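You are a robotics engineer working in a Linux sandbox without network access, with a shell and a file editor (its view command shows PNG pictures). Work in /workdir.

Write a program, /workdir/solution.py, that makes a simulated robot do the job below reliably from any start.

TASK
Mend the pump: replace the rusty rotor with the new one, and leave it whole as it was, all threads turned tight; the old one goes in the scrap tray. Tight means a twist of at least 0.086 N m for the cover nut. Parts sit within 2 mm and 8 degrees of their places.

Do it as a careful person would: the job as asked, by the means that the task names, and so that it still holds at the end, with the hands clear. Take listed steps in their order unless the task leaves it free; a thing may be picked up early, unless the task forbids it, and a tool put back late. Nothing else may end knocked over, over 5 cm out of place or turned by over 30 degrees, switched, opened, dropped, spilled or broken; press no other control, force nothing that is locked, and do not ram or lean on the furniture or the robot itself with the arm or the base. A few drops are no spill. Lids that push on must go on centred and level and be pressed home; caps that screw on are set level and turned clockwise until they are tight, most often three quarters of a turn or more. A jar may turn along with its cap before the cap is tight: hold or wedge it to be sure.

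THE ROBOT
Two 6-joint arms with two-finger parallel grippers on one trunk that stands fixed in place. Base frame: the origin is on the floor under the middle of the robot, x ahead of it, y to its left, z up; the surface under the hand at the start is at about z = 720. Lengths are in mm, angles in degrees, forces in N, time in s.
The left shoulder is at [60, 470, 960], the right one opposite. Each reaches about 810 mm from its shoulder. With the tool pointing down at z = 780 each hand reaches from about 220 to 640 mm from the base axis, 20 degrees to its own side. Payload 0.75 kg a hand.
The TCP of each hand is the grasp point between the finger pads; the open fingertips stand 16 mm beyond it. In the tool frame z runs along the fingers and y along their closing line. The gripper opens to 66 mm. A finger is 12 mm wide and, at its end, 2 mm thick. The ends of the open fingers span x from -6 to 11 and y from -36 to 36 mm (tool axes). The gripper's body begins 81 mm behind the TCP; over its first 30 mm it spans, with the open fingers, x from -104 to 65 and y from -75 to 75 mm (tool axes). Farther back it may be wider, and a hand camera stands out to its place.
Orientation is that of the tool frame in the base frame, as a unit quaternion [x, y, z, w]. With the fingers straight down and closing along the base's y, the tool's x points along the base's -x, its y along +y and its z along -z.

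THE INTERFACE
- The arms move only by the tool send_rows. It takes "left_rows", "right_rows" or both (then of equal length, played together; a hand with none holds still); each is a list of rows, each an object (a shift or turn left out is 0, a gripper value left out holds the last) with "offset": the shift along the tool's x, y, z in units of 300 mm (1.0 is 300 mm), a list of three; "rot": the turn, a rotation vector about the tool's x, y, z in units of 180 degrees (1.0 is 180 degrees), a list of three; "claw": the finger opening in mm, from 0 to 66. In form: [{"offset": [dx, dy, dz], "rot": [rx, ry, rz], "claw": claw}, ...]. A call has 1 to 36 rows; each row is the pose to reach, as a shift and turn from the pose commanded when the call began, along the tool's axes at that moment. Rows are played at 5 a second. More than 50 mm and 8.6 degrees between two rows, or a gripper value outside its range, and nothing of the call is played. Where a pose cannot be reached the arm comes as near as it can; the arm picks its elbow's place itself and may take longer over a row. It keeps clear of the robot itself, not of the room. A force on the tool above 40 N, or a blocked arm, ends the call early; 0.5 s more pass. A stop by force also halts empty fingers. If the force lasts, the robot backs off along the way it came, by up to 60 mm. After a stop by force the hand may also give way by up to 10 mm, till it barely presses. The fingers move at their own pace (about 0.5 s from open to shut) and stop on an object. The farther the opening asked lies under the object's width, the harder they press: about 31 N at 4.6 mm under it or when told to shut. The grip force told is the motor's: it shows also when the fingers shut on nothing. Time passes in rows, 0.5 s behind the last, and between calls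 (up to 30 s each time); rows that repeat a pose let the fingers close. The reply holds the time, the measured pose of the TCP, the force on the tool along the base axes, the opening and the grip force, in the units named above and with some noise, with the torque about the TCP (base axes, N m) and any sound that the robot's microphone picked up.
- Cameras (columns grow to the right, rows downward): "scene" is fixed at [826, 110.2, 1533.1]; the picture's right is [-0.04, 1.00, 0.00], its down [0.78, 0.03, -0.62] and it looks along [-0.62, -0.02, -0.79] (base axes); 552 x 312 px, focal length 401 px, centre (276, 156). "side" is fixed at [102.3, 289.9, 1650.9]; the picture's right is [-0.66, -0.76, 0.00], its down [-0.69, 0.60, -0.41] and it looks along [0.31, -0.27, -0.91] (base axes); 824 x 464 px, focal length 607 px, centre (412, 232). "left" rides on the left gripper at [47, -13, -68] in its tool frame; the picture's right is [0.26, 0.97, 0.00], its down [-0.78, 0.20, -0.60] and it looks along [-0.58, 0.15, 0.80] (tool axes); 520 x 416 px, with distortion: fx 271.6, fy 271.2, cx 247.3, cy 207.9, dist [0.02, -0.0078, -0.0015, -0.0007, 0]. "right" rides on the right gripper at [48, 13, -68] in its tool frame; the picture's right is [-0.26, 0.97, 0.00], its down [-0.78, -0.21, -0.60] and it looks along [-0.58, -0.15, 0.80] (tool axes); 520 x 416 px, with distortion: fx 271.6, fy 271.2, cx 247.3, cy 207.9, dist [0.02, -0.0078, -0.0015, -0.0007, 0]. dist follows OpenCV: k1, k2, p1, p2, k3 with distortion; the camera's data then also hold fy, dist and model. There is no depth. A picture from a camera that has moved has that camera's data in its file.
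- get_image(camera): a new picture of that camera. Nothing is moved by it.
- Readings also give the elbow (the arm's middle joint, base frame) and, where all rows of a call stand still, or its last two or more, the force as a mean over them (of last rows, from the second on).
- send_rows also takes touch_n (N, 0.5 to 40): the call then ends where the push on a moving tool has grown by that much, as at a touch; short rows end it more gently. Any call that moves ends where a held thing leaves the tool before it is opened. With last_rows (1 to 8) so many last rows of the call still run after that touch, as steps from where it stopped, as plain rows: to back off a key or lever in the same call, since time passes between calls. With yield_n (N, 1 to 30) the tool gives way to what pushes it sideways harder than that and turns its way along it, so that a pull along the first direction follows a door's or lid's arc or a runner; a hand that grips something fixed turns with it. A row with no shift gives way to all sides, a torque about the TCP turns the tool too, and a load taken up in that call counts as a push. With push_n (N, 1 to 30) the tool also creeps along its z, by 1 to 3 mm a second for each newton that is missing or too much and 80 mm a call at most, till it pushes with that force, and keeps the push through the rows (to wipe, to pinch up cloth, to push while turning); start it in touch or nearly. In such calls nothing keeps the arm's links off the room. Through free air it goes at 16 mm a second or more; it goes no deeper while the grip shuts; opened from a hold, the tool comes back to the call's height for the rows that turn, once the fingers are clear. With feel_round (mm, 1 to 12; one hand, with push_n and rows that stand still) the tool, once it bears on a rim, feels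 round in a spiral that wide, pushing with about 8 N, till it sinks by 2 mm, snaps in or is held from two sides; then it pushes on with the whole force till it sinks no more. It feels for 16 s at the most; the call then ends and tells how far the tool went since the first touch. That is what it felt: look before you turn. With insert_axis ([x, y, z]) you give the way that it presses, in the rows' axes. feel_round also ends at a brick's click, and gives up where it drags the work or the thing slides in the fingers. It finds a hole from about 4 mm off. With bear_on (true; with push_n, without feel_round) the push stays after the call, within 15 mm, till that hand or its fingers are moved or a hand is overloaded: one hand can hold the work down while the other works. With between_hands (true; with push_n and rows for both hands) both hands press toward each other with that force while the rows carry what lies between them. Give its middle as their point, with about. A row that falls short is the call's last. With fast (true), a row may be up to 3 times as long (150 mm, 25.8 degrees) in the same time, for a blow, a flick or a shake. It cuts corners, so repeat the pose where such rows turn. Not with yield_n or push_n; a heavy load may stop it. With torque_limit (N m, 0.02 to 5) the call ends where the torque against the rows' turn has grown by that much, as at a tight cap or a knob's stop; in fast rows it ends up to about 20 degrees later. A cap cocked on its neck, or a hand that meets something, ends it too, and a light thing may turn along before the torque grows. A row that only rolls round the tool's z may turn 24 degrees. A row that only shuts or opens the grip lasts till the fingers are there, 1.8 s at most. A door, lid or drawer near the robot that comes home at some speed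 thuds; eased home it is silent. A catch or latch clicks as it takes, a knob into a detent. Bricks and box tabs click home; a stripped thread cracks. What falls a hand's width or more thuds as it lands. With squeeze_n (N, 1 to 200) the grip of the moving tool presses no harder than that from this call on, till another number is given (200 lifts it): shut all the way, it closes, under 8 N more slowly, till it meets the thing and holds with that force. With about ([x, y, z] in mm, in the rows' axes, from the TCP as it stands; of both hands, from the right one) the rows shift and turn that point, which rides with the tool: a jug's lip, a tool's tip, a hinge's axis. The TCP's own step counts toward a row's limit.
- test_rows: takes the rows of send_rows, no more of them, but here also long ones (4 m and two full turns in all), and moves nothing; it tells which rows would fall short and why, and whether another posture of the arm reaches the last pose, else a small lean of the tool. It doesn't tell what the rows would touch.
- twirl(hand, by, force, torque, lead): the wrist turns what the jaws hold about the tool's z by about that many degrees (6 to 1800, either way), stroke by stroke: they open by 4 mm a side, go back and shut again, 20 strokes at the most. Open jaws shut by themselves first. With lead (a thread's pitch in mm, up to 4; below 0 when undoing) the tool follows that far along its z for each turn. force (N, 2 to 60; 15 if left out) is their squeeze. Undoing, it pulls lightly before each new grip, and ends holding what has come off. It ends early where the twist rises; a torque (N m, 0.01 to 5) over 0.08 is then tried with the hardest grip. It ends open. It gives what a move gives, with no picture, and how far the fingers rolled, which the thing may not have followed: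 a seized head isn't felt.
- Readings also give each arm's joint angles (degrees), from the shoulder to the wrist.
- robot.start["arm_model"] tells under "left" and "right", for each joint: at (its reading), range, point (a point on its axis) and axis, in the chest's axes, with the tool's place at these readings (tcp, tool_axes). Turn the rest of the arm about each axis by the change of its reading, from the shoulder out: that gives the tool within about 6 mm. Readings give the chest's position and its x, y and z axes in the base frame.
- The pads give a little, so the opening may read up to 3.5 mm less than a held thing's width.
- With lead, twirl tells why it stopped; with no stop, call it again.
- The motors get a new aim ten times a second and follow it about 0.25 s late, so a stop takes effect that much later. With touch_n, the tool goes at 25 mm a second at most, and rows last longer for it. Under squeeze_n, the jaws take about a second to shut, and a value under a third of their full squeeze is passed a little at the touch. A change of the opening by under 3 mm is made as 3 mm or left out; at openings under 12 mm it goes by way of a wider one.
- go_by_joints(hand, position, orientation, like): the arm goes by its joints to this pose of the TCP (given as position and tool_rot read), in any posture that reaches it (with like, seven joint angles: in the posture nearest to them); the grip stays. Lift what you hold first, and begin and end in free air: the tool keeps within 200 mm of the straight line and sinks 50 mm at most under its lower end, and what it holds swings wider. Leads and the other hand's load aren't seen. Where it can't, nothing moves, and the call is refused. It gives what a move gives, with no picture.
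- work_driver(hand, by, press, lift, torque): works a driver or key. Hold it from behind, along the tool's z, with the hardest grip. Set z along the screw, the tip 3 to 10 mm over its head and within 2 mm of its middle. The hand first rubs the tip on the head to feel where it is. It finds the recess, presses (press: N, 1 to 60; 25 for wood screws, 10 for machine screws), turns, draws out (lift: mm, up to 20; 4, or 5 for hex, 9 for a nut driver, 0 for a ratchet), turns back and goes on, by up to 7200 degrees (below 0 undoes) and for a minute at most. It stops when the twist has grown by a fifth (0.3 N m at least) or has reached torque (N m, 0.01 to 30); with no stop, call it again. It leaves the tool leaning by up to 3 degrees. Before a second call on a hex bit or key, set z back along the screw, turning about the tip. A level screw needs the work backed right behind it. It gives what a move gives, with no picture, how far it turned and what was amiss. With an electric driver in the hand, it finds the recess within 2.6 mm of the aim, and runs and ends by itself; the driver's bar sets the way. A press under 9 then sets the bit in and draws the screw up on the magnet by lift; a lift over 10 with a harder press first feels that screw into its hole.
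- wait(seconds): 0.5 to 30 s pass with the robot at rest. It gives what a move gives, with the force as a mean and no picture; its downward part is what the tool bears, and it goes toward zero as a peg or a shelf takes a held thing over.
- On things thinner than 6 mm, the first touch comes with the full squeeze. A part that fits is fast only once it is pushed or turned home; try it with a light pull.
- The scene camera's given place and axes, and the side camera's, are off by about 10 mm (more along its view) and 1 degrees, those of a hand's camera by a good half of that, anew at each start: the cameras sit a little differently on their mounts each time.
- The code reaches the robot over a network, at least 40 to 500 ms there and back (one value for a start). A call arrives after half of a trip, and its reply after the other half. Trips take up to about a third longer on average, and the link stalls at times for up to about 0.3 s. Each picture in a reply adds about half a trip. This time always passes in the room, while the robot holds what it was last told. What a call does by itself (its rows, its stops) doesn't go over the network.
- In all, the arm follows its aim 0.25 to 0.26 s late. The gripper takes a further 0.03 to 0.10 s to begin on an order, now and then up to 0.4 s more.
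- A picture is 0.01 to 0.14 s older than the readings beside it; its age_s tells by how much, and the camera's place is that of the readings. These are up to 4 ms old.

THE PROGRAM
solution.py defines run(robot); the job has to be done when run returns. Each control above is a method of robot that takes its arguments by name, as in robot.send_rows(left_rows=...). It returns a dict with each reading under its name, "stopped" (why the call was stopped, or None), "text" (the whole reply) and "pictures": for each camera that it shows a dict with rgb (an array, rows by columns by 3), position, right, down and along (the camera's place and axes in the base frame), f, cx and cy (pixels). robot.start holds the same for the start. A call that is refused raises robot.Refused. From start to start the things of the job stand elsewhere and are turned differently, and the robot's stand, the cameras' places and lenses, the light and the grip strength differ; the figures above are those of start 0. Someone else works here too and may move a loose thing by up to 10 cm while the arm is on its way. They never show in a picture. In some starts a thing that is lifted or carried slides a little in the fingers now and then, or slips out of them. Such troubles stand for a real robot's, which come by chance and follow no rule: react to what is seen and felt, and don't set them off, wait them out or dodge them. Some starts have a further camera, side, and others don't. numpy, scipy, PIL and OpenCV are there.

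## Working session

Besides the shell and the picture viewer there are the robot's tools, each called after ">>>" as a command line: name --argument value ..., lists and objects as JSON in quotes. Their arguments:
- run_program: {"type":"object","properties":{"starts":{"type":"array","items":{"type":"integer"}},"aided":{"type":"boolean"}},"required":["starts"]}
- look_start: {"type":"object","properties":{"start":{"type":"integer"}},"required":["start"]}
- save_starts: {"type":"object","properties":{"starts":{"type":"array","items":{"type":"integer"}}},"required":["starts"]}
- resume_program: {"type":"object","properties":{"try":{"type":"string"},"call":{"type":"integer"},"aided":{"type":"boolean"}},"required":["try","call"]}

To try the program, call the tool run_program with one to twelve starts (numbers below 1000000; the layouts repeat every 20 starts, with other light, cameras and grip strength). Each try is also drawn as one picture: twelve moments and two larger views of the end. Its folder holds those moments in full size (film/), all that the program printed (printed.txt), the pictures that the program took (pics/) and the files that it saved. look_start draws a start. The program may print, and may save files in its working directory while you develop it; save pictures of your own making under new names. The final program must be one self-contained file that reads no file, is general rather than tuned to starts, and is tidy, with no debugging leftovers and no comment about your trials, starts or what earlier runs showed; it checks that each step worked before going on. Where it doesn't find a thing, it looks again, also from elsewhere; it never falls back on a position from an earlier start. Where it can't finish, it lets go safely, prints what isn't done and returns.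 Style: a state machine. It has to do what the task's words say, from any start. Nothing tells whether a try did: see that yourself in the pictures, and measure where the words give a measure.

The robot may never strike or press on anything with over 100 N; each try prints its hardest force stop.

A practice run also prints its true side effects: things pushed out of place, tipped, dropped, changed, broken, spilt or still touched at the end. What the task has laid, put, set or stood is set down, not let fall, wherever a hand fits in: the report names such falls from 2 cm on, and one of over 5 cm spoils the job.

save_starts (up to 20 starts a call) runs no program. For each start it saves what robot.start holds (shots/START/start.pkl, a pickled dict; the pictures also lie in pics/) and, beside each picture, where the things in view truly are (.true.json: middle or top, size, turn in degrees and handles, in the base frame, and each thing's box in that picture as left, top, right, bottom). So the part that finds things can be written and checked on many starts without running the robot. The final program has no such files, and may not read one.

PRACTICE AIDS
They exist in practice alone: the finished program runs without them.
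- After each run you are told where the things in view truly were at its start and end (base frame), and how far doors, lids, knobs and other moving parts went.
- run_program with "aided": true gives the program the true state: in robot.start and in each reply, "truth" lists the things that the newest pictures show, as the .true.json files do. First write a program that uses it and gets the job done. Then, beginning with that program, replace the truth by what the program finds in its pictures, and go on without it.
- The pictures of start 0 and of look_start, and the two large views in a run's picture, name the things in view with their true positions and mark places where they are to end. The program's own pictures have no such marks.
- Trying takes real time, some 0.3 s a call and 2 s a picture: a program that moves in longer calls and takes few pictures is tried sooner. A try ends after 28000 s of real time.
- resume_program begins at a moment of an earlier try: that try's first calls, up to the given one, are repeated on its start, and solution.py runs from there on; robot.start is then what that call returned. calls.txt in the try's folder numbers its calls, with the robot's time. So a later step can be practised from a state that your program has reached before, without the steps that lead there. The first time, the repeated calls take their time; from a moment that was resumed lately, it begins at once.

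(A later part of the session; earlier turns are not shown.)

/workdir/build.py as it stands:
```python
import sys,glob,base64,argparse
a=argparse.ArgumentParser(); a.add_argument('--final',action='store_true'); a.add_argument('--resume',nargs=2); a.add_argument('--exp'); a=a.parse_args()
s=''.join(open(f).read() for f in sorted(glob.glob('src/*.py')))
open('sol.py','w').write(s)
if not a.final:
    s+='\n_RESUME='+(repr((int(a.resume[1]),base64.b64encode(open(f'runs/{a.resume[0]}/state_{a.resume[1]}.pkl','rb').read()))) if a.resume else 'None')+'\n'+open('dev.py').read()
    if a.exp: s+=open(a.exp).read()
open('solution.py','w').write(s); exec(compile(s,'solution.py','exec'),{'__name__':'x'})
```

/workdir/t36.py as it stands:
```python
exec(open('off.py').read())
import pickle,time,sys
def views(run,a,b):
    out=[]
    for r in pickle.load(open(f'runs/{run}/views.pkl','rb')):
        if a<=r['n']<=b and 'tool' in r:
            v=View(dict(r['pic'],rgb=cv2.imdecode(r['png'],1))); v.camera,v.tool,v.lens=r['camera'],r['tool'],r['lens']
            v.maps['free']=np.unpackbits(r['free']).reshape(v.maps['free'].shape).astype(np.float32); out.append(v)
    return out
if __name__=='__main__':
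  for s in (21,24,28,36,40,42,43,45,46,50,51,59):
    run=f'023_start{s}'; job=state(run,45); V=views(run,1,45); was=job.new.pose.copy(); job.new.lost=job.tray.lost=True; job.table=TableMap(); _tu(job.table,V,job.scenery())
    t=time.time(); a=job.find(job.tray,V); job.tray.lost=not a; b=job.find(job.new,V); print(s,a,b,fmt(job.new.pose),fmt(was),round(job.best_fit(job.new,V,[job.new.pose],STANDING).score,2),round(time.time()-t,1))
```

```bash
cd /workdir && cat src/b_vision.py
```

```text
# ---------------------------------------------------------------- pictures and edge fitting

class View:
    """An undistorted picture with its camera's pose and the colour maps that edges are sought in."""

    def __init__(self, picture):
        self.optics = np.array([[picture["f"], 0, picture["cx"]],
                                [0, picture.get("fy", picture["f"]), picture["cy"]], [0, 0, 1.0]])
        u, _, v = np.linalg.svd(np.array([picture["right"], picture["down"], picture["along"]]).T)
        self.camera = pose(picture["position"], u @ v)
        self.size = np.array(picture["rgb"].shape[1::-1])
        sources = cv2.initUndistortRectifyMap(self.optics, np.array(picture.get("dist", np.zeros(5)), float),
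                                              None, self.optics, self.size.tolist(), cv2.CV_32FC1)
        image = cv2.GaussianBlur(picture["rgb"].astype(np.float32), (0, 0), 0.7)
        image = cv2.remap(image, *sources, cv2.INTER_LANCZOS4, borderMode=cv2.BORDER_REPLICATE)
        high, low = image.max(2), image.min(2)
        grey = (high - low < 0.2 * high) & (low > 80) & (high < 245)
        if grey.sum() > 500:
            image *= 170 / np.median(image[grey], 0)
        red, green, blue = cv2.split(image)
        light = (red + green + blue) / 3
        self.maps = {"light": light, "dark": -light, "any": light, "value": image.max(2),
                     "blue": np.maximum(blue - red, 0), "red": np.maximum(red - green, 0),
                     "brass": np.maximum(green - blue, 0), "free": np.ones_like(light),
                     "rust": np.maximum(np.minimum(red - green, 4 * (green - blue)), 0)}

    def project(self, points, camera=None):
        camera = self.camera if camera is None else camera
        rays = (points - camera[:3, 3]) @ (camera[:3, :3] @ self.optics.T)
        return rays[..., :2] / np.maximum(rays[..., 2:], 1)

    def sample(self, image, pixels):
        """Values of a map, given by name or as an array, at pixels; 0 outside the picture."""
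        image = self.maps[image] if isinstance(image, str) else image
        flat = np.clip(pixels, -9, 9000).reshape(-1, 2)
        block = np.zeros((len(flat) // 256 + 1, 256, 2), np.float32)
        block.reshape(-1, 2)[:len(flat)] = flat
        values = cv2.remap(image, block, None, cv2.INTER_LINEAR).reshape(-1, *image.shape[2:])
        return values[:len(flat)].reshape(pixels.shape[:-1] + image.shape[2:])

    def shows(self, pixels):
        within = np.all((pixels > 3) & (pixels < self.size - 4), axis=-1)
        return within & (self.sample("free", pixels) > 0.99)

    def share(self, colour, least, full):
        """A map from 0 to 1 of how clearly each pixel has a colour."""
        ratio = self.maps[colour] / (self.maps["light"] + 10)
        return np.clip((ratio - least) / (full - least), 0, 1)

    def plainness(self):
        """A map that is 1 where the picture is an even grey, like the table."""
        smooth = cv2.medianBlur(np.clip(self.maps["light"], 0, 255).astype(np.uint8), 7).astype(np.float32)
        slope = cv2.morphologyEx(smooth, cv2.MORPH_GRADIENT, np.ones((5, 5)))
        tint = cv2.blur(self.maps["value"] - self.maps["light"], (3, 3))
        return ((np.maximum(slope, tint) < 0.11 * (smooth + 20)) & (smooth > 75)).astype(np.float32)

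    def grain(self, colour, blur):
        """A map of the way that edges run near each pixel, as cosine and sine of twice its angle, and of "free"."""
        if (colour, blur) not in self.maps:
            x, y = (cv2.Sobel(self.maps[colour], cv2.CV_32F, k, 1 - k) / 8 for k in (1, 0))
            field = (x + 1j * y) ** 2 / (x * x + y * y + 16) * self.maps["free"]
            layers = np.dstack([field.real, field.imag, self.maps["free"]]).astype(np.float32)
            self.maps[colour, blur] = cv2.GaussianBlur(layers, (0, 0), blur)
        return self.maps[colour, blur]

    def beside(self, shapes, margin, camera=None):
        """A map that is 0 on and near convex shapes, each given by its corners, and 1 elsewhere."""
        mask = np.ones_like(self.maps["free"])
        for corners in shapes:
            outline = cv2.convexHull(np.clip(self.project(corners, camera), -9000, 9000).astype(np.int32))
            cv2.fillConvexPoly(mask, outline, 0)
            cv2.polylines(mask, [outline], True, 0, 2 * margin + 1)
        return mask

    def without(self, shapes):
        """A copy in which convex shapes, each given by its corners, count as hidden."""
        view = copy.copy(self)
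        view.maps = {name: image for name, image in self.maps.items() if isinstance(name, str)}
        view.maps["free"] = self.maps["free"] * self.beside(shapes, 2)
        return view

    def find_edges(self, camera, colour, points, outward, along, reach):
        """Seek the edge across the outline at each point: whether found, where, and its normal."""
        pixels = self.project(points, camera)
        tangent = unit(self.project(points + 0.1 * along, camera) - pixels)
        normal = np.c_[tangent[:, 1], -tangent[:, 0]]
        away = self.project(points + 0.1 * outward, camera) - pixels
        normal *= np.where((away * normal).sum(1) < 0, -1, 1)[:, None]
        steps = np.arange(-reach - 1, reach + 1.01, 0.5)
        line = pixels[:, None] + steps[None, :, None] * normal[:, None]
        profile = sum(self.sample(colour, line + k * tangent[:, None]) for k in (-1, 0, 1)) / 3
        drop = (profile[:, :-4] - profile[:, 4:]) * self.shows(line[:, 2:-2])
        drop, steps = np.abs(drop) if colour == "any" else drop, steps[2:-2]
        best = np.argmax(drop * np.exp(-0.5 * (steps / reach) ** 2), 1)
        inner = np.clip(best, 1, len(steps) - 2)
        before, peak, after = (drop[np.arange(len(points)), inner + k] for k in (-1, 0, 1))
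        fraction = 0.5 * (before - after) / np.minimum(before - 2 * peak + after, -1e-6)
        offset = steps[inner] + 0.5 * np.clip(fraction, -1, 1)
        found = (best == inner) & (peak > (6 if colour == "any" else 9)) & (before > 0) & (after > 0)
        return found, pixels + offset[:, None] * normal, normal


class Solid:
    """A prism, or a tapered one, between two counter-clockwise polygons.

    colour names the map in which its edges show; without one it only hides other solids.
    edges tells which of them are used: its "outline", the "rim" of its top, or "all" sharp ones.
    """

    def __init__(self, polygon, low, high, colour=None, edges="outline", step=2.0, upper=None):
        self.colour, self.edges, self.flat = colour, edges, high - low < 0.1
        count = len(polygon)
        foot = np.c_[polygon, np.full(count, float(low))]
        top = np.c_[polygon if upper is None else upper, np.full(count, float(high))]
        self.corners = np.r_[foot, top]
        self.normals = np.r_[unit(np.cross(np.roll(foot, -1, 0) - foot, top - foot)), [-UP, UP]]
        self.offsets = (self.normals * np.r_[foot, foot[:1], top[:1]]).sum(1)
        points, along, faces = [], [], []
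        for ring, cap in ((foot, count), (top, count + 1)):
            sides = np.roll(ring, -1, 0) - ring
            run = np.r_[0, np.cumsum(np.linalg.norm(sides, axis=1))]
            marks = np.arange(step / 2, run[-1], step)
            side = np.searchsorted(run, marks) - 1
            points.append(ring[side] + unit(sides[side]) * (marks - run[side])[:, None])
            along.append(unit(sides[side]))
            faces.append(np.c_[side, np.full(len(side), cap)])
        for share in np.arange(step / 2, high - low, step) / (high - low):
            points.append(foot + share * (top - foot))
            along.append(unit(top - foot))
            faces.append(np.c_[np.arange(count), np.roll(np.arange(count), 1)])
        self.points, self.along, self.faces = map(np.concatenate, (points, along, faces))

    def at(self, place, plain=False):
        """A copy that stands at a pose; a plain one only hides others."""
        moved = copy.copy(self)
        moved.colour = None if plain else self.colour
        moved.corners, moved.points = apply(place, self.corners), apply(place, self.points)
        moved.normals, moved.along = self.normals @ place[:3, :3].T, self.along @ place[:3, :3].T
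        moved.offsets = self.offsets + moved.normals @ place[:3, 3]
        return moved

    def outline(self, eye):
        front = (self.normals @ eye > self.offsets)[self.faces]
        normals = self.normals[self.faces]
        if self.edges == "rim":
            chosen = (self.faces[:, 1] == len(self.normals) - 1) & front[:, 1]
            return self.points[chosen], normals[chosen, 0], self.along[chosen]
        chosen = front[:, 0] != front[:, 1]
        if self.edges == "all":
            chosen |= front.all(1) & ((normals[:, 0] * normals[:, 1]).sum(1) < 0.6)
        return self.points[chosen], unit(normals[chosen].sum(1)), self.along[chosen]

    def contains(self, point):
        return bool(np.all(self.normals @ point < self.offsets))

    def hides(self, points, eye, margin=1.0):
        gap = points @ self.normals.T - self.offsets
        gap[:, :-2] -= np.minimum(margin, gap.max(1) - 0.2)[:, None]
        rate = (eye - points) @ self.normals.T
        crossing = -gap / np.where(np.abs(rate) < 1e-9, 1e-9, rate)
        enter = np.where(rate < 0, crossing, 0).max(1)
        return enter < np.where(rate >= 0, crossing, 1).min(1) - 1e-6


def visible_edges(view, solids, camera, framed=True):
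    """Yield colour, points, outward and along directions of each outline that the view shows."""
    eye = camera[:3, 3]
    for solid in solids:
        if solid.colour:
            points, outward, along = solid.outline(eye)
            seen = view.shows(view.project(points, camera)) if framed else np.ones(len(points), bool)
            for other in solids:
                if other is not solid and not other.flat:
                    seen &= ~other.hides(points, eye)
            if seen.any():
                yield solid.colour, points[seen], outward[seen], along[seen]


class Fit:
    """Fits parameters so that the outlines of solids lie on the edges in pictures.

    Each shot is a view, solids, and a function that gives the camera's pose in the solids' frame
    from the parameters. The result is values with their covariance; hits counts the outline points
    that lie on an edge, and score is their share of the visible ones.
    """

    def __init__(self, shots, prior, covariance, reaches, guess=None):
        self.values = np.array(prior if guess is None else guess, float)
        self.covariance, self.hits, self.score = covariance, 0, 0.0
        belief = np.linalg.inv(covariance)
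        for reach in reaches:
            self.matches, self.visible = self._match(shots, reach)
            if not self.matches:
                return
            scale = max(reach / 5, 0.4)
            for _ in range(3):
                errors = self._errors(self.values)
                slopes = np.array([(self._errors(self.values + step) - errors) * 1e3
                                   for step in np.eye(len(prior)) * 1e-3]).T
                weighted = slopes.T / (9 * (scale ** 2 + errors ** 2))
                self.covariance = np.linalg.inv(weighted @ slopes + belief)
                self.values -= self.covariance @ (weighted @ errors + belief @ (self.values - prior))
        self.hits = int((np.abs(self._errors(self.values)) < 1.0).sum())
        self.score = self.hits / max(self.visible, 60)

    def _match(self, shots, reach):
        matches, expected = [], 0
        for view, solids, camera_of in shots:
            camera, pieces = camera_of(self.values), []
            for colour, points, outward, along in visible_edges(view, solids, camera):
                found, pixels, normal = view.find_edges(camera, colour, points, outward, along, reach)
                expected += len(points)
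                if found.any():
                    pieces.append((points[found], pixels[found], normal[found]))
            if pieces:
                matches.append((view, camera_of, *map(np.concatenate, zip(*pieces))))
        return matches, expected

    def _errors(self, values):
        return np.concatenate([((view.project(points, camera_of(values)) - pixels) * normal).sum(1)
                               for view, camera_of, points, pixels, normal in self.matches])


def spread(*deviations):
    return np.diag(np.square(np.hstack(deviations).astype(float)))


def fit_pose(views, solids, place, doubt, reaches=(6, 4, 2, 2), axes=np.eye(3)):
    """Refine a thing's pose; doubt is how far it may be shifted and turned, along the given axes."""
    def moved(change):
        return nudged(place, np.r_[axes @ change[:3], axes @ change[3:]])

    shots = [(view, solids, lambda change, view=view: inverse(moved(change)) @ view.camera) for view in views]
    fit = Fit(shots, np.zeros(6), spread(doubt), reaches)
    fit.pose = moved(fit.values)
    return fit


def likeness(views, solids, place, shifts, turns=np.eye(3), blur=1.2):
    """How well the views' edges run along a thing's outline, when it is shifted and turned a little from a pose."""
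    agreeing, shown = np.zeros(len(shifts)), 1
    for view in views:
        camera = inverse(place) @ view.camera
        outlines = list(visible_edges(view, solids, camera, framed=False))
        total = sum(len(points) for _, points, _, _ in outlines)
        stride = total // 50 + 1
        for colour, points, _, along in outlines:
            points, along = (v[::stride] @ (turns @ place[:3, :3]).swapaxes(-1, -2) for v in (points, along))
            points = points + place[:3, 3]
            way = (unit(view.project(points + along) - view.project(points)) @ [1j, -1]) ** 2
            grain = view.sample(view.grain(colour, blur), view.project(shifts[:, None] + points))
            agreeing = agreeing + (grain[..., 0] * way.real + grain[..., 1] * way.imag).sum(1) * stride / total
            shown = shown + grain[..., 2].sum(1) * stride / total
    return agreeing / shown


def best_views(views, places):
    """The four views that show some places most fully and closely."""
    shares = [(view.shows(view.project(places)).mean(), view) for view in views]
    shares.sort(key=lambda pair: -pair[0] / norm(pair[1].camera[:3, 3] - places.mean(0)))
    return [view for share, view in shares[:4] if share > 0.3]


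def likeliest(scored, count):
    return [place for _, place in sorted(scored, key=lambda pair: -pair[0])[:count]]


def shaken_home(views, solids, places, freedom, count):
    """The likeliest of some rough poses, each improved by ever smaller random shifts and turns."""
    chance, corners = np.random.default_rng(0), np.vstack([solid.corners for solid in solids])
    found = []
    for place in places:
        showing = best_views(views, apply(place, corners))
        for blur in (2.5, 2.5, 1.8, 1.8, 1.2, 1.2) if all(freedom) else (1.2, 1.2):
            changes = chance.normal(size=(400, 6)) * np.linspace(0, blur - 0.3, 400)[:, None] * freedom
            turns = Rotation.from_rotvec(changes[:, 3:], degrees=True).as_matrix()
            changes[:, :3] += (np.eye(3) - turns) @ place[:3, :3] @ corners.mean(0)
            scores = likeness(showing, solids, place, changes[:, :3], turns, blur)
            place = nudged(place, changes[scores.argmax()])
        found.append((scores.max(), place))
    return likeliest(found, count)


def likely_poses(views, solids, rests, places, count, blur=1.2):
    """The poses in which a thing looks likeliest, of the given rests shifted to the given places."""
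    tiles = np.unique(places[:, :2] // 60, axis=0, return_inverse=True)[1].ravel()
    found = []
    for tile in np.unique(tiles):
        near = places[tiles == tile]
        middle = near.mean(0)
        showing = best_views(views, near)
        for rest in rests if showing else ():
            scores = likeness(showing, solids, pose(middle) @ rest, near - middle, blur=blur)
            found.append((scores.max(), pose(near[scores.argmax()]) @ rest))
    return likeliest(found, count)


# ---------------------------------------------------------------- shapes of the things

STUD_Y = 48.1
STUD_TOP = 74.0
BODY_TOP = 54.0
COVER_TOP = 62.0
ROTOR_FOOT = 30.0
ECCENTRICITY = 3.2
TRAY_FLOOR = 4.0
FINGER_END = 15.6


def rotor_outline():
    """The four lobes: a trochoid, shrunk by the radius of the ring's teeth and some play."""
    angles = np.arange(64) * np.pi / 32
    tooth, normal = (26.2 * np.exp(1j * angles) + k * ECCENTRICITY * np.exp(5j * angles) for k in (1, 5))
    points = tooth - 11.5 * normal / np.abs(normal)
    return np.c_[points.real, points.imag]


def ring_outline():
    """The hollow of the ring: a circle with five round teeth, one of them on +y."""
    angles = np.radians(wrap(np.arange(180) * 2.0 - 90, 72))
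    tooth = 26.2 * np.cos(angles) - np.sqrt(np.maximum(10.7 ** 2 - (26.2 * np.sin(angles)) ** 2, 0))
    return circle(1, corners=180) * np.where(np.abs(angles) < 0.42, np.minimum(tooth, 22), 22)[:, None]


def rounded(half_x, half_y, radius=11):
    arcs = circle(radius, corners=16)
    return np.array([corner + arcs[(4 * k + 8 + step) % 16] for k, corner in
                     enumerate(rectangle(half_x - radius, half_y - radius)) for step in range(5)])


def contour(outline, height, step=1.5):
    return Solid(outline, height, height + 0.05, "any", "rim", step)


STUDS = [(0, -STUD_Y), (0, STUD_Y)]
LOZENGE = hull(np.vstack([circle(36.9, corners=72)] + [circle(10.9, stud) for stud in STUDS]))
LOBES = rotor_outline()
HOUSING = [Solid(rectangle(41.75, 71.7), 0, 9.4, "blue", step=3), Solid(rectangle(36, 24, (26, 0)), 10, 36),
           Solid(LOZENGE, 30, BODY_TOP - 4.5), contour(LOZENGE, BODY_TOP, 2),
           *(Solid(circle(4, stud), BODY_TOP, STUD_TOP) for stud in STUDS)]
RING = [contour(ring_outline(), 0)]
STUD_HOLES = [circle(4.5, stud) for stud in STUDS]
COVER = [Solid(LOZENGE, 0, 8, "any", "rim"), Solid(circle(13.8), 8, 24), contour(circle(7.8), 24),
         *(contour(hole, 8) for hole in STUD_HOLES),
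         *(contour(outline, 0, 2).at(pose(rotation=DOWN)) for outline in (LOZENGE, circle(7.8), *STUD_HOLES))]
NUT = [Solid(circle(8.5), 0, 1.5, "brass", step=1), Solid(circle(7.5, corners=6), 2.2, 10.4, "brass", step=1),
       Solid(circle(7.5, corners=6), 2.2, 10.4, "any", "all", 1), contour(circle(4.2), 11, 1)]
TRAY = [Solid(rounded(67, 57.5), 1.5, 28.5, "red", step=4, upper=rounded(70.3, 60.1))]
TRAY_BULK = [Solid(rectangle(70, 60), 0, TRAY_FLOOR),
             *(Solid(rectangle(3, 60, (x, 0)), 0, 30) for x in (-67, 67)),
             *(Solid(rectangle(70, 3, (0, y)), 0, 30) for y in (-57, 57))]


def rotor(colour, edges):
    cores = [hull(LOBES[np.abs(LOBES[:, k]) < 4.5]) for k in (0, 1)] + [circle(15, corners=4)]
    return [Solid(circle(6.5), 0, 10, colour), Solid(LOBES, 10, 24, colour, edges, 1.5),
            Solid(circle(6.5), 24, 61.6, colour, edges, 1.5), *(Solid(core, 10, 24) for core in cores)]


def fingers(opening, length=22.0, colour=None):
    """The tapered ends of the two fingers, in the tool frame."""
    def section(side, back):
        x0, x1 = -2.1 - 0.348 * back, 7.81 + 0.198 * back
        y0, y1 = opening / 2 - 0.05 + 0.092 * back, opening / 2 + 1.67 + 0.432 * back
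        return rectangle((x1 - x0) / 2, (y1 - y0) / 2, ((x0 + x1) / 2, side * (y0 + y1) / 2))

    solids = [Solid(section(side, length), FINGER_END - length, FINGER_END, colour, step=0.8,
                    upper=section(side, 0)) for side in (-1, 1)]
    for solid in solids:
        real = solid.points[:, 2] > FINGER_END - length + 0.1
        solid.points, solid.along, solid.faces = solid.points[real], solid.along[real], solid.faces[real]
    return solids


def finger_bulk(opening):
    """The corners of four convex pieces that hold all of the fingers, in the tool frame."""
    sections = ((45, (-18, 16.7), (4, 21)), (55, (-30, 21.5), (8, 38)), (72, (-36, 21), (6, 60)))
    root = np.array([(x, opening / 2 + y, FINGER_END - back) for back, xs, ys in sections for x in xs for y in ys])
    return [finger.corners for finger in fingers(opening, 55)] + [root, root * [1, -1, 1]]


def pump_likeness(view, places):
    """How much of the pump's blue plate the view shows at each pose."""
    floor = grid(np.arange(-57, 58, 7.6), np.arange(-87, 88, 7.9), [9])
    blue = view.share("blue", 0.15, 0.45)
    eye = apply(inverse(places[len(places) // 2]), view.camera[:3, 3])
    plate = (np.abs(floor[:, 0]) < 42) & (np.abs(floor[:, 1]) < 72) & ~HOUSING[2].hides(floor, eye)
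    return view.sample(blue, view.project(apply_each(places, floor))) @ np.where(plate, 1.0, -1.0) / max(plate.sum(), 1)


def shifted_poses(places, rotation=np.eye(3)):
    result = np.tile(pose(rotation=rotation), (len(places), 1, 1))
    result[:, :3, 3] = places
    return result


def find_pump(views, table_height):
    """The pump's rough pose in the frame of the views' cameras: a rusty spot over a blue plate."""
    places = grid(np.arange(180, 680, 3), np.arange(-450, 450, 3), [table_height])
    rust = 0
    for view in views:
        brown = view.share("red", 0.25, 0.5) * view.share("brass", 0.05, 0.15)
        spot = cv2.GaussianBlur(brown, (0, 0), 2) - cv2.GaussianBlur(brown, (0, 0), 8)
        rust = np.maximum(rust, view.sample(spot, view.project(places + 87 * UP)))
    best, best_score = None, 0.15
    for _ in range(8):
        centre = places[rust.argmax()]
        rust[np.linalg.norm(places - centre, axis=1) < 25] = 0
        near = centre + grid(np.arange(-40, 41, 5), np.arange(-40, 41, 5), [0])
        for yaw in range(-90, 90, 5):
            scores = np.array([pump_likeness(view, shifted_poses(near, turn_z(yaw))) for view in views])
            weights = np.maximum(scores.max(1), 0) ** 2
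            if weights.sum() > best_score:
                place = np.average(near[scores.argmax(1)], 0, weights)
                best, best_score = pose(place, turn_z(yaw)), weights.sum()
    if best is None:
        raise Trouble("the pump isn't to be seen")
    return best
```

```bash
cd /workdir && sed -i 's/job.find(job.tray,V)/job.find(job.tray,V,upright=True)/; s/job.find(job.new,V)/job.find(job.new,V,upright=True)/' t36.py && python build.py && time python t36.py; cat src/a_geom.py | head -60
```

```text
21 True True <62.5 -231.4 -0.1 yaw 21 lean 0.0 0.0> <62.8 -231.5 -0.1 yaw 22 lean 0.0 0.0> 0.59 16.6
24 True True <93.3 -154.9 -0.1 yaw 76 lean -0.0 0.0> <92.9 -154.7 -0.1 yaw 75 lean -0.0 0.0> 0.55 17.2
28 True True <84.2 -116.2 -0.2 yaw -5 lean -0.0 0.0> <84.2 -116.3 -0.1 yaw -5 lean -0.0 0.0> 0.72 16.9
36 True True <116.2 -193.6 -0.1 yaw 17 lean -0.0 0.0> <0.0 0.0 30.0 yaw 0 lean 0.0 0.0> 0.54 16.5
40 True True <97.1 -88.2 -0.2 yaw -9 lean -0.0 0.0> <0.0 0.0 30.0 yaw 0 lean 0.0 0.0> 0.73 17.6
42 True True <-42.3 -233.2 -0.0 yaw 37 lean 0.0 0.0> <-42.4 -233.4 -0.0 yaw 37 lean 0.0 0.0> 0.52 18.1
43 True True <4.8 -230.0 -0.0 yaw 20 lean -0.0 -0.0> <4.6 -230.4 -0.1 yaw 34 lean -0.0 0.0> 0.6 18.4
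45 True True <126.9 -212.9 0.0 yaw 11 lean -0.0 -0.0> <127.8 -216.7 -0.1 yaw 12 lean 0.0 0.0> 0.56 18.9
46 True True <-59.0 -148.4 -0.1 yaw 87 lean -0.0 0.0> <-59.0 -148.5 -0.1 yaw 88 lean 0.0 0.0> 0.64 18.0
50 True True <104.8 -110.9 -0.1 yaw 31 lean 0.0 -0.0> <105.0 -110.9 -0.1 yaw 31 lean 0.0 -0.0> 0.61 16.4
51 True True <51.8 -202.3 -0.0 yaw 36 lean -0.0 0.0> <51.8 -202.2 -0.1 yaw 15 lean -0.0 0.0> 0.58 17.4
59 True True <-3.3 -231.4 -0.1 yaw 32 lean 0.0 0.0> <-3.3 -231.4 -0.1 yaw 32 lean 0.0 0.0> 0.64 16.4
"""Replace the rusty rotor of the oil pump with the new one.

Lengths are in mm and angles in degrees. Unless said otherwise, places are given in the bench
frame: its origin is on the table under the pump's shaft, y runs through the two studs, z is up.
A pose is a 4 x 4 matrix.
"""
import copy
import functools
from collections import Counter
from contextlib import suppress

import cv2
import numpy as np
from scipy.spatial.transform import Rotation

# ---------------------------------------------------------------- geometry

UP = np.array([0.0, 0.0, 1.0])
DOWN = np.diag([-1.0, 1.0, -1.0])


class Trouble(Exception):
    """A step didn't work."""


def unit(v):
    return v / np.maximum(np.linalg.norm(v, axis=-1, keepdims=True), 1e-9)


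def norm(v):
    return float(np.linalg.norm(v))


def turn(vector):
    """The rotation matrix of a rotation vector."""
    return cv2.Rodrigues(np.radians(np.array(vector, float)))[0]


def turn_vector(matrix):
    return Rotation.from_matrix(matrix).as_rotvec(degrees=True)


def turn_y(angle):
    return turn([0, angle, 0])


def turn_z(angle):
    return turn([0, 0, angle])


def turn_onto(a, b):
    """The shortest rotation that takes direction a to direction b."""
    axis = np.cross(a, b)
    return turn(unit(axis) * np.degrees(np.arctan2(norm(axis), a @ b)))


def wrap(angle, period=360.0):
    return (angle + period / 2) % period - period / 2


real	3m40.115s
user	3m40.385s
sys	0m0.760s
```

```bash
cd /workdir && (cat inject.py; echo '_I.chance={"nut":0.4,"cover":0.6,"rusty rotor":0.4,"new rotor":0.4}') > exp6.py && python build.py --exp exp6.py
```

```text
(no output)
```

>>> run_program --starts '[80,81,82,83,84,85,86,87]' --aided true

```text
start 80: the program ran to its end; ended at 1731 s after 788 calls; force stops 0; side effects: paper roll was pushed out of place; picture: runs/025_start80/film.png
truly, at the start (base frame, mm): rotor middle [467.0, -18.0, 751.0], turned -99.0 degrees; pump cover middle [370.0, 70.0, 786.0], turned -90.0 degrees; cover nut middle [370.0, 118.0, 788.0], turned -90.0 degrees; cover nut middle [370.0, 22.0, 788.0], turned -90.0 degrees; rusty rotor middle [370.0, 70.0, 781.0], turned -90.0 degrees; scrap top [410.0, 240.0, 724.0], turned -90.0 degrees; kitchen roll middle [620.0, 270.0, 835.0], turned 90.0 degrees; scrap tray middle [410.0, 240.0, 735.0], turned -90.0 degrees; rotor rest middle [440.0, -100.0, 731.0], turned -90.0 degrees; leaflet middle [634.0, -12.0, 853.0], turned -90.0 degrees; folded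 blue shorts middle [329.0, -412.0, 744.0], turned -89.0 degrees; oil can middle [820.0, 270.0, 813.0], turned 160.0 degrees
truly, at the end (base frame, mm): rotor middle [370.0, 70.0, 781.0], turned -88.0 degrees; pump cover middle [370.0, 70.0, 786.0], turned -90.0 degrees; cover nut middle [370.0, 118.0, 788.0], turned 100.0 degrees; cover nut middle [370.0, 22.0, 788.0], turned -139.0 degrees; rusty rotor middle [411.0, 242.0, 737.0], turned 78.0 degrees; folded blue shorts middle [329.0, -412.0, 744.0], turned -89.0 degrees; folded blue shorts middle [333.0, -408.0, 728.0], turned -91.0 degrees; scrap tray middle [410.0, 240.0, 735.0], turned -90.0 degrees; kitchen roll middle [589.0, 299.0, 835.0], turned 47.0 degrees; rotor rest middle [440.0, -100.0, 731.0], turned -90.0 degrees
142 the nut slipped out of the fingers
340 the rusty rotor slipped out of the fingers
423 the new rotor slipped out of the fingers

start 81: the program ran to its end; ended at 763 s after 355 calls; force stops 0; side effects: none; picture: runs/025_start81/film.png
truly, at the start (base frame, mm): rotor middle [383.0, -211.0, 751.0], turned 112.0 degrees; pump cover middle [320.0, 20.0, 786.0], turned -90.0 degrees; cover nut middle [320.0, 68.0, 788.0], turned -90.0 degrees; cover nut middle [320.0, -28.0, 788.0], turned -90.0 degrees; rusty rotor middle [320.0, 20.0, 781.0], turned -90.0 degrees; scrap top [360.0, 190.0, 724.0], turned -90.0 degrees; kitchen roll middle [570.0, 220.0, 835.0], turned 90.0 degrees; scrap tray middle [360.0, 190.0, 735.0], turned -90.0 degrees; rotor rest middle [426.0, -181.0, 731.0], turned -129.0 degrees; leaflet middle [584.0, -62.0, 853.0], turned -90.0 degrees; folded blue shorts middle [279.0, -462.0, 744.0], turned -89.0 degrees; folded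 blue shorts middle [283.0, -458.0, 728.0], turned -91.0 degrees
truly, at the end (base frame, mm): rotor middle [383.0, -211.0, 751.0], turned 112.0 degrees; pump cover middle [320.0, 20.0, 786.0], turned -90.0 degrees; cover nut middle [409.0, -48.0, 728.0], turned 180.0 degrees; cover nut middle [320.0, -28.0, 788.0], turned -90.0 degrees; rusty rotor middle [320.0, 20.0, 781.0], turned -90.0 degrees; scrap top [360.0, 191.0, 724.0], turned -90.0 degrees; folded blue shorts middle [279.0, -462.0, 744.0], turned -89.0 degrees; folded blue shorts middle [283.0, -458.0, 728.0], turned -91.0 degrees; scrap tray middle [360.0, 191.0, 735.0], turned -90.0 degrees; kitchen roll middle [570.0, 220.0, 835.0], turned 90.0 degrees; rotor rest middle [426.0, -181.0, 731.0], turned -129.0 degrees
139 the nut slipped out of the fingers
165 no hand can move the nut from where it is
253 no hand can move the nut from where it is
263 no hand can move the nut from where it is
273 no hand can move the nut from where it is
283 no hand can move the nut from where it is
293 no hand can move the nut from where it is
303 no hand can move the nut from where it is
313 no hand can move the nut from where it is
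323 no hand can move the nut from where it is
333 no hand can move the nut from where it is
343 no hand can move the nut from where it is
Stopped, as no hand can move the nut from where it is. Not done: take nut off, take cover off, scrap old rotor, fit new rotor, put cover on, put nut on

start 82: the program ran to its end; ended at 1232 s after 737 calls; force stops 0; side effects: none; picture: runs/025_start82/film.png
truly, at the start (base frame, mm): rotor middle [328.0, -213.0, 751.0], turned 35.0 degrees; pump cover middle [370.0, 20.0, 786.0], turned -90.0 degrees; cover nut middle [370.0, 68.0, 788.0], turned -90.0 degrees; cover nut middle [370.0, -28.0, 788.0], turned -90.0 degrees; rusty rotor middle [370.0, 20.0, 781.0], turned -90.0 degrees; scrap top [410.0, 190.0, 724.0], turned -90.0 degrees; scrap tray middle [410.0, 190.0, 735.0], turned -90.0 degrees; kitchen roll middle [620.0, 220.0, 835.0], turned 90.0 degrees; rotor rest middle [318.0, -172.0, 731.0], turned -115.0 degrees; leaflet middle [634.0, -62.0, 853.0], turned -90.0 degrees; folded blue shorts middle [329.0, -462.0, 744.0], turned -89.0 degrees; folded blue shorts middle [333.0, -458.0, 728.0], turned -91.0 degrees; oil can middle [820.0, 220.0, 813.0], turned 160.0 degrees
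truly, at the end (base frame, mm): rotor middle [370.0, 20.0, 781.0], turned -180.0 degrees; pump cover middle [370.0, 20.0, 786.0], turned -90.0 degrees; cover nut middle [370.0, 68.0, 788.0], turned 165.0 degrees; cover nut middle [370.0, -28.0, 788.0], turned -147.0 degrees; rusty rotor middle [413.0, 194.0, 755.0], turned -136.0 degrees; scrap top [410.0, 190.0, 724.0], turned -90.0 degrees; folded blue shorts middle [329.0, -462.0, 744.0], turned -89.0 degrees; folded blue shorts middle [333.0, -458.0, 728.0], turned -91.0 degrees; rotor rest middle [318.0, -172.0, 731.0], turned -115.0 degrees; scrap tray middle [410.0, 190.0, 735.0], turned -90.0 degrees; kitchen roll middle [620.0, 220.0, 835.0], turned 90.0 degrees
247 the nut slipped out of the fingers
367 the new rotor slipped out of the fingers

start 83: the program ran to its end; ended at 1055 s after 545 calls; force stops 0; side effects: none; picture: runs/025_start83/film.png
truly, at the start (base frame, mm): rotor middle [425.0, -210.0, 751.0], turned 125.0 degrees; pump cover middle [420.0, 20.0, 786.0], turned -90.0 degrees; cover nut middle [420.0, 68.0, 788.0], turned -90.0 degrees; cover nut middle [420.0, -28.0, 788.0], turned -90.0 degrees; rusty rotor middle [420.0, 20.0, 781.0], turned -90.0 degrees; scrap top [460.0, 190.0, 724.0], turned -90.0 degrees; scrap tray middle [460.0, 190.0, 735.0], turned -90.0 degrees; rotor rest middle [490.0, -150.0, 731.0], turned -90.0 degrees; kitchen roll middle [670.0, 220.0, 835.0], turned 90.0 degrees
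truly, at the end (base frame, mm): outer rotor ring middle [420.0, 23.0, 767.0], turned -87.0 degrees; rotor middle [425.0, -210.0, 751.0], turned 125.0 degrees; pump cover middle [302.0, 23.0, 732.0], turned 90.0 degrees; cover nut middle [342.0, 126.0, 725.0], turned 81.0 degrees; cover nut middle [364.0, -101.0, 725.0], turned 74.0 degrees; rusty rotor middle [466.0, 190.0, 755.0], turned 33.0 degrees; scrap top [460.0, 190.0, 724.0], turned -90.0 degrees; folded blue shorts middle [379.0, -462.0, 744.0], turned -89.0 degrees; folded blue shorts middle [383.0, -458.0, 728.0], turned -91.0 degrees; scrap tray middle [460.0, 190.0, 735.0], turned -90.0 degrees; rotor rest middle [490.0, -150.0, 731.0], turned -90.0 degrees; kitchen roll middle [670.0, 220.0, 835.0], turned 90.0 degrees
145 the nut slipped out of the fingers
345 the rusty rotor doesn't come to stand at the right height
373 the rusty rotor doesn't come to stand at the right height
400 the rusty rotor doesn't come to stand at the right height
427 the rusty rotor doesn't come to stand at the right height
454 the rusty rotor doesn't come to stand at the right height
480 the rusty rotor doesn't come to stand at the right height
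507 the rusty rotor doesn't come to stand at the right height
Stopped, as the rusty rotor doesn't come to stand at the right height. Not done: fit new rotor, put cover on, put nut on

start 84: the program ran to its end; ended at 1757 s after 852 calls; force stops 0; side effects: none; picture: runs/025_start84/film.png
truly, at the start (base frame, mm): rotor middle [414.0, -134.0, 751.0], turned 167.0 degrees; pump cover middle [320.0, 20.0, 786.0], turned -90.0 degrees; cover nut middle [320.0, 68.0, 788.0], turned -90.0 degrees; cover nut middle [320.0, -28.0, 788.0], turned -90.0 degrees; rusty rotor middle [320.0, 20.0, 781.0], turned -90.0 degrees; scrap top [320.0, 168.0, 724.0], turned 177.0 degrees; rotor rest middle [393.0, -193.0, 731.0], turned -74.0 degrees; scrap tray middle [320.0, 168.0, 735.0], turned 177.0 degrees; kitchen roll middle [570.0, 220.0, 835.0], turned 90.0 degrees; leaflet middle [584.0, -62.0, 853.0], turned -90.0 degrees
truly, at the end (base frame, mm): rotor middle [320.0, 20.0, 781.0], turned -90.0 degrees; pump cover middle [320.0, 20.0, 786.0], turned -90.0 degrees; cover nut middle [320.0, 68.0, 788.0], turned 164.0 degrees; cover nut middle [320.0, -28.0, 788.0], turned -28.0 degrees; rusty rotor middle [317.0, 165.0, 737.0], turned -168.0 degrees; scrap top [320.0, 168.0, 724.0], turned 177.0 degrees; folded blue shorts middle [279.0, -462.0, 744.0], turned -89.0 degrees; folded blue shorts middle [284.0, -458.0, 728.0], turned -91.0 degrees; rotor rest middle [394.0, -194.0, 731.0], turned -74.0 degrees; kitchen roll middle [570.0, 220.0, 835.0], turned 90.0 degrees; scrap tray middle [320.0, 168.0, 735.0], turned 177.0 degrees
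334 the rusty rotor slipped out of the fingers
404 the new rotor slipped out of the fingers

start 85: the program ran to its end; ended at 1538 s after 839 calls; force stops 0; side effects: none; picture: runs/025_start85/film.png
truly, at the start (base frame, mm): rotor middle [448.0, -197.0, 751.0], turned 102.0 degrees; pump cover middle [320.0, 20.0, 786.0], turned -90.0 degrees; cover nut middle [320.0, 68.0, 788.0], turned -90.0 degrees; cover nut middle [320.0, -28.0, 788.0], turned -90.0 degrees; rusty rotor middle [320.0, 20.0, 781.0], turned -90.0 degrees; scrap top [360.0, 190.0, 724.0], turned -90.0 degrees; rotor rest middle [390.0, -150.0, 731.0], turned -90.0 degrees; scrap tray middle [360.0, 190.0, 735.0], turned -90.0 degrees; kitchen roll middle [570.0, 220.0, 835.0], turned 90.0 degrees; leaflet middle [584.0, -62.0, 853.0], turned -90.0 degrees; folded blue shorts middle [279.0, -462.0, 744.0], turned -89.0 degrees; folded blue shorts middle [283.0, -458.0, 728.0], turned -91.0 degrees
truly, at the end (base frame, mm): rotor middle [320.0, 20.0, 781.0], turned 91.0 degrees; pump cover middle [320.0, 20.0, 786.0], turned -90.0 degrees; cover nut middle [320.0, 68.0, 788.0], turned 96.0 degrees; cover nut middle [320.0, -28.0, 788.0], turned -145.0 degrees; rusty rotor middle [362.0, 194.0, 737.0], turned 100.0 degrees; scrap top [360.0, 190.0, 724.0], turned -90.0 degrees; folded blue shorts middle [279.0, -462.0, 744.0], turned -89.0 degrees; folded blue shorts middle [283.0, -458.0, 728.0], turned -91.0 degrees; scrap tray middle [360.0, 190.0, 735.0], turned -90.0 degrees; kitchen roll middle [570.0, 220.0, 835.0], turned 90.0 degrees; rotor rest middle [390.0, -150.0, 731.0], turned -90.0 degrees; wooden stool middle [698.0, -508.0, 930.0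], turned 90.0 degrees
294 the cover slipped out of the fingers
373 the rusty rotor slipped out of the fingers
427 the left hand can't reach that far

start 86: the program ran to its end; ended at 1389 s after 698 calls; force stops 0; side effects: none; picture: runs/025_start86/film.png
truly, at the start (base frame, mm): rotor middle [361.0, -128.0, 751.0], turned -91.0 degrees; pump cover middle [420.0, 20.0, 786.0], turned -90.0 degrees; cover nut middle [420.0, 68.0, 788.0], turned -90.0 degrees; cover nut middle [420.0, -28.0, 788.0], turned -90.0 degrees; rusty rotor middle [420.0, 20.0, 781.0], turned -90.0 degrees; scrap top [460.0, 190.0, 724.0], turned -90.0 degrees; rotor rest middle [405.0, -152.0, 731.0], turned -78.0 degrees; scrap tray middle [460.0, 190.0, 735.0], turned -90.0 degrees; kitchen roll middle [670.0, 220.0, 835.0], turned 90.0 degrees; leaflet middle [684.0, -62.0, 853.0], turned -90.0 degrees; folded blue shorts middle [379.0, -462.0, 744.0], turned -89.0 degrees; folded blue shorts middle [383.0, -458.0, 728.0], turned -91.0 degrees
truly, at the end (base frame, mm): rotor middle [420.0, 20.0, 781.0], turned -89.0 degrees; pump cover middle [420.0, 20.0, 786.0], turned -90.0 degrees; cover nut middle [420.0, 68.0, 788.0], turned -78.0 degrees; cover nut middle [420.0, -28.0, 788.0], turned 146.0 degrees; rusty rotor middle [464.0, 193.0, 755.0], turned -134.0 degrees; scrap top [460.0, 190.0, 724.0], turned -90.0 degrees; folded blue shorts middle [379.0, -462.0, 744.0], turned -89.0 degrees; folded blue shorts middle [383.0, -458.0, 728.0], turned -91.0 degrees; rotor rest middle [405.0, -152.0, 731.0], turned -78.0 degrees; scrap tray middle [460.0, 190.0, 735.0], turned -90.0 degrees
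237 the nut slipped out of the fingers

start 87: the program ran to its end; ended at 1589 s after 909 calls; force stops 0; side effects: none; picture: runs/025_start87/film.png
truly, at the start (base frame, mm): rotor middle [453.0, 103.0, 751.0], turned -145.0 degrees; pump cover middle [370.0, 120.0, 786.0], turned -90.0 degrees; cover nut middle [370.0, 168.0, 788.0], turned -90.0 degrees; cover nut middle [370.0, 72.0, 788.0], turned -90.0 degrees; rusty rotor middle [370.0, 120.0, 781.0], turned -90.0 degrees; scrap top [410.0, 290.0, 724.0], turned -90.0 degrees; rotor rest middle [467.0, 61.0, 731.0], turned -91.0 degrees; kitchen roll middle [620.0, 320.0, 835.0], turned 90.0 degrees; leaflet middle [647.0, 37.0, 853.0], turned -91.0 degrees; scrap tray middle [410.0, 290.0, 735.0], turned -90.0 degrees; folded blue shorts middle [329.0, -362.0, 744.0], turned -89.0 degrees; folded blue shorts middle [333.0, -358.0, 728.0], turned -91.0 degrees
truly, at the end (base frame, mm): rotor middle [370.0, 120.0, 781.0], turned 0.0 degrees; pump cover middle [370.0, 120.0, 786.0], turned 90.0 degrees; cover nut middle [370.0, 168.0, 788.0], turned 56.0 degrees; cover nut middle [370.0, 72.0, 788.0], turned 166.0 degrees; rusty rotor middle [412.0, 294.0, 755.0], turned -133.0 degrees; scrap top [410.0, 290.0, 724.0], turned -90.0 degrees; folded blue shorts middle [329.0, -362.0, 744.0], turned -89.0 degrees; folded blue shorts middle [333.0, -358.0, 728.0], turned -91.0 degrees; scrap tray middle [410.0, 290.0, 735.0], turned -90.0 degrees; kitchen roll middle [621.0, 322.0, 835.0], turned 90.0 degrees
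140 the nut slipped out of the fingers
248 the nut slipped out of the fingers
292 the cover slipped out of the fingers
314 no hand can move the cover from where it is
455 the new rotor slipped out of the fingers
528 the new rotor didn't stay as it was set down
603 the cover slipped out of the fingers
```

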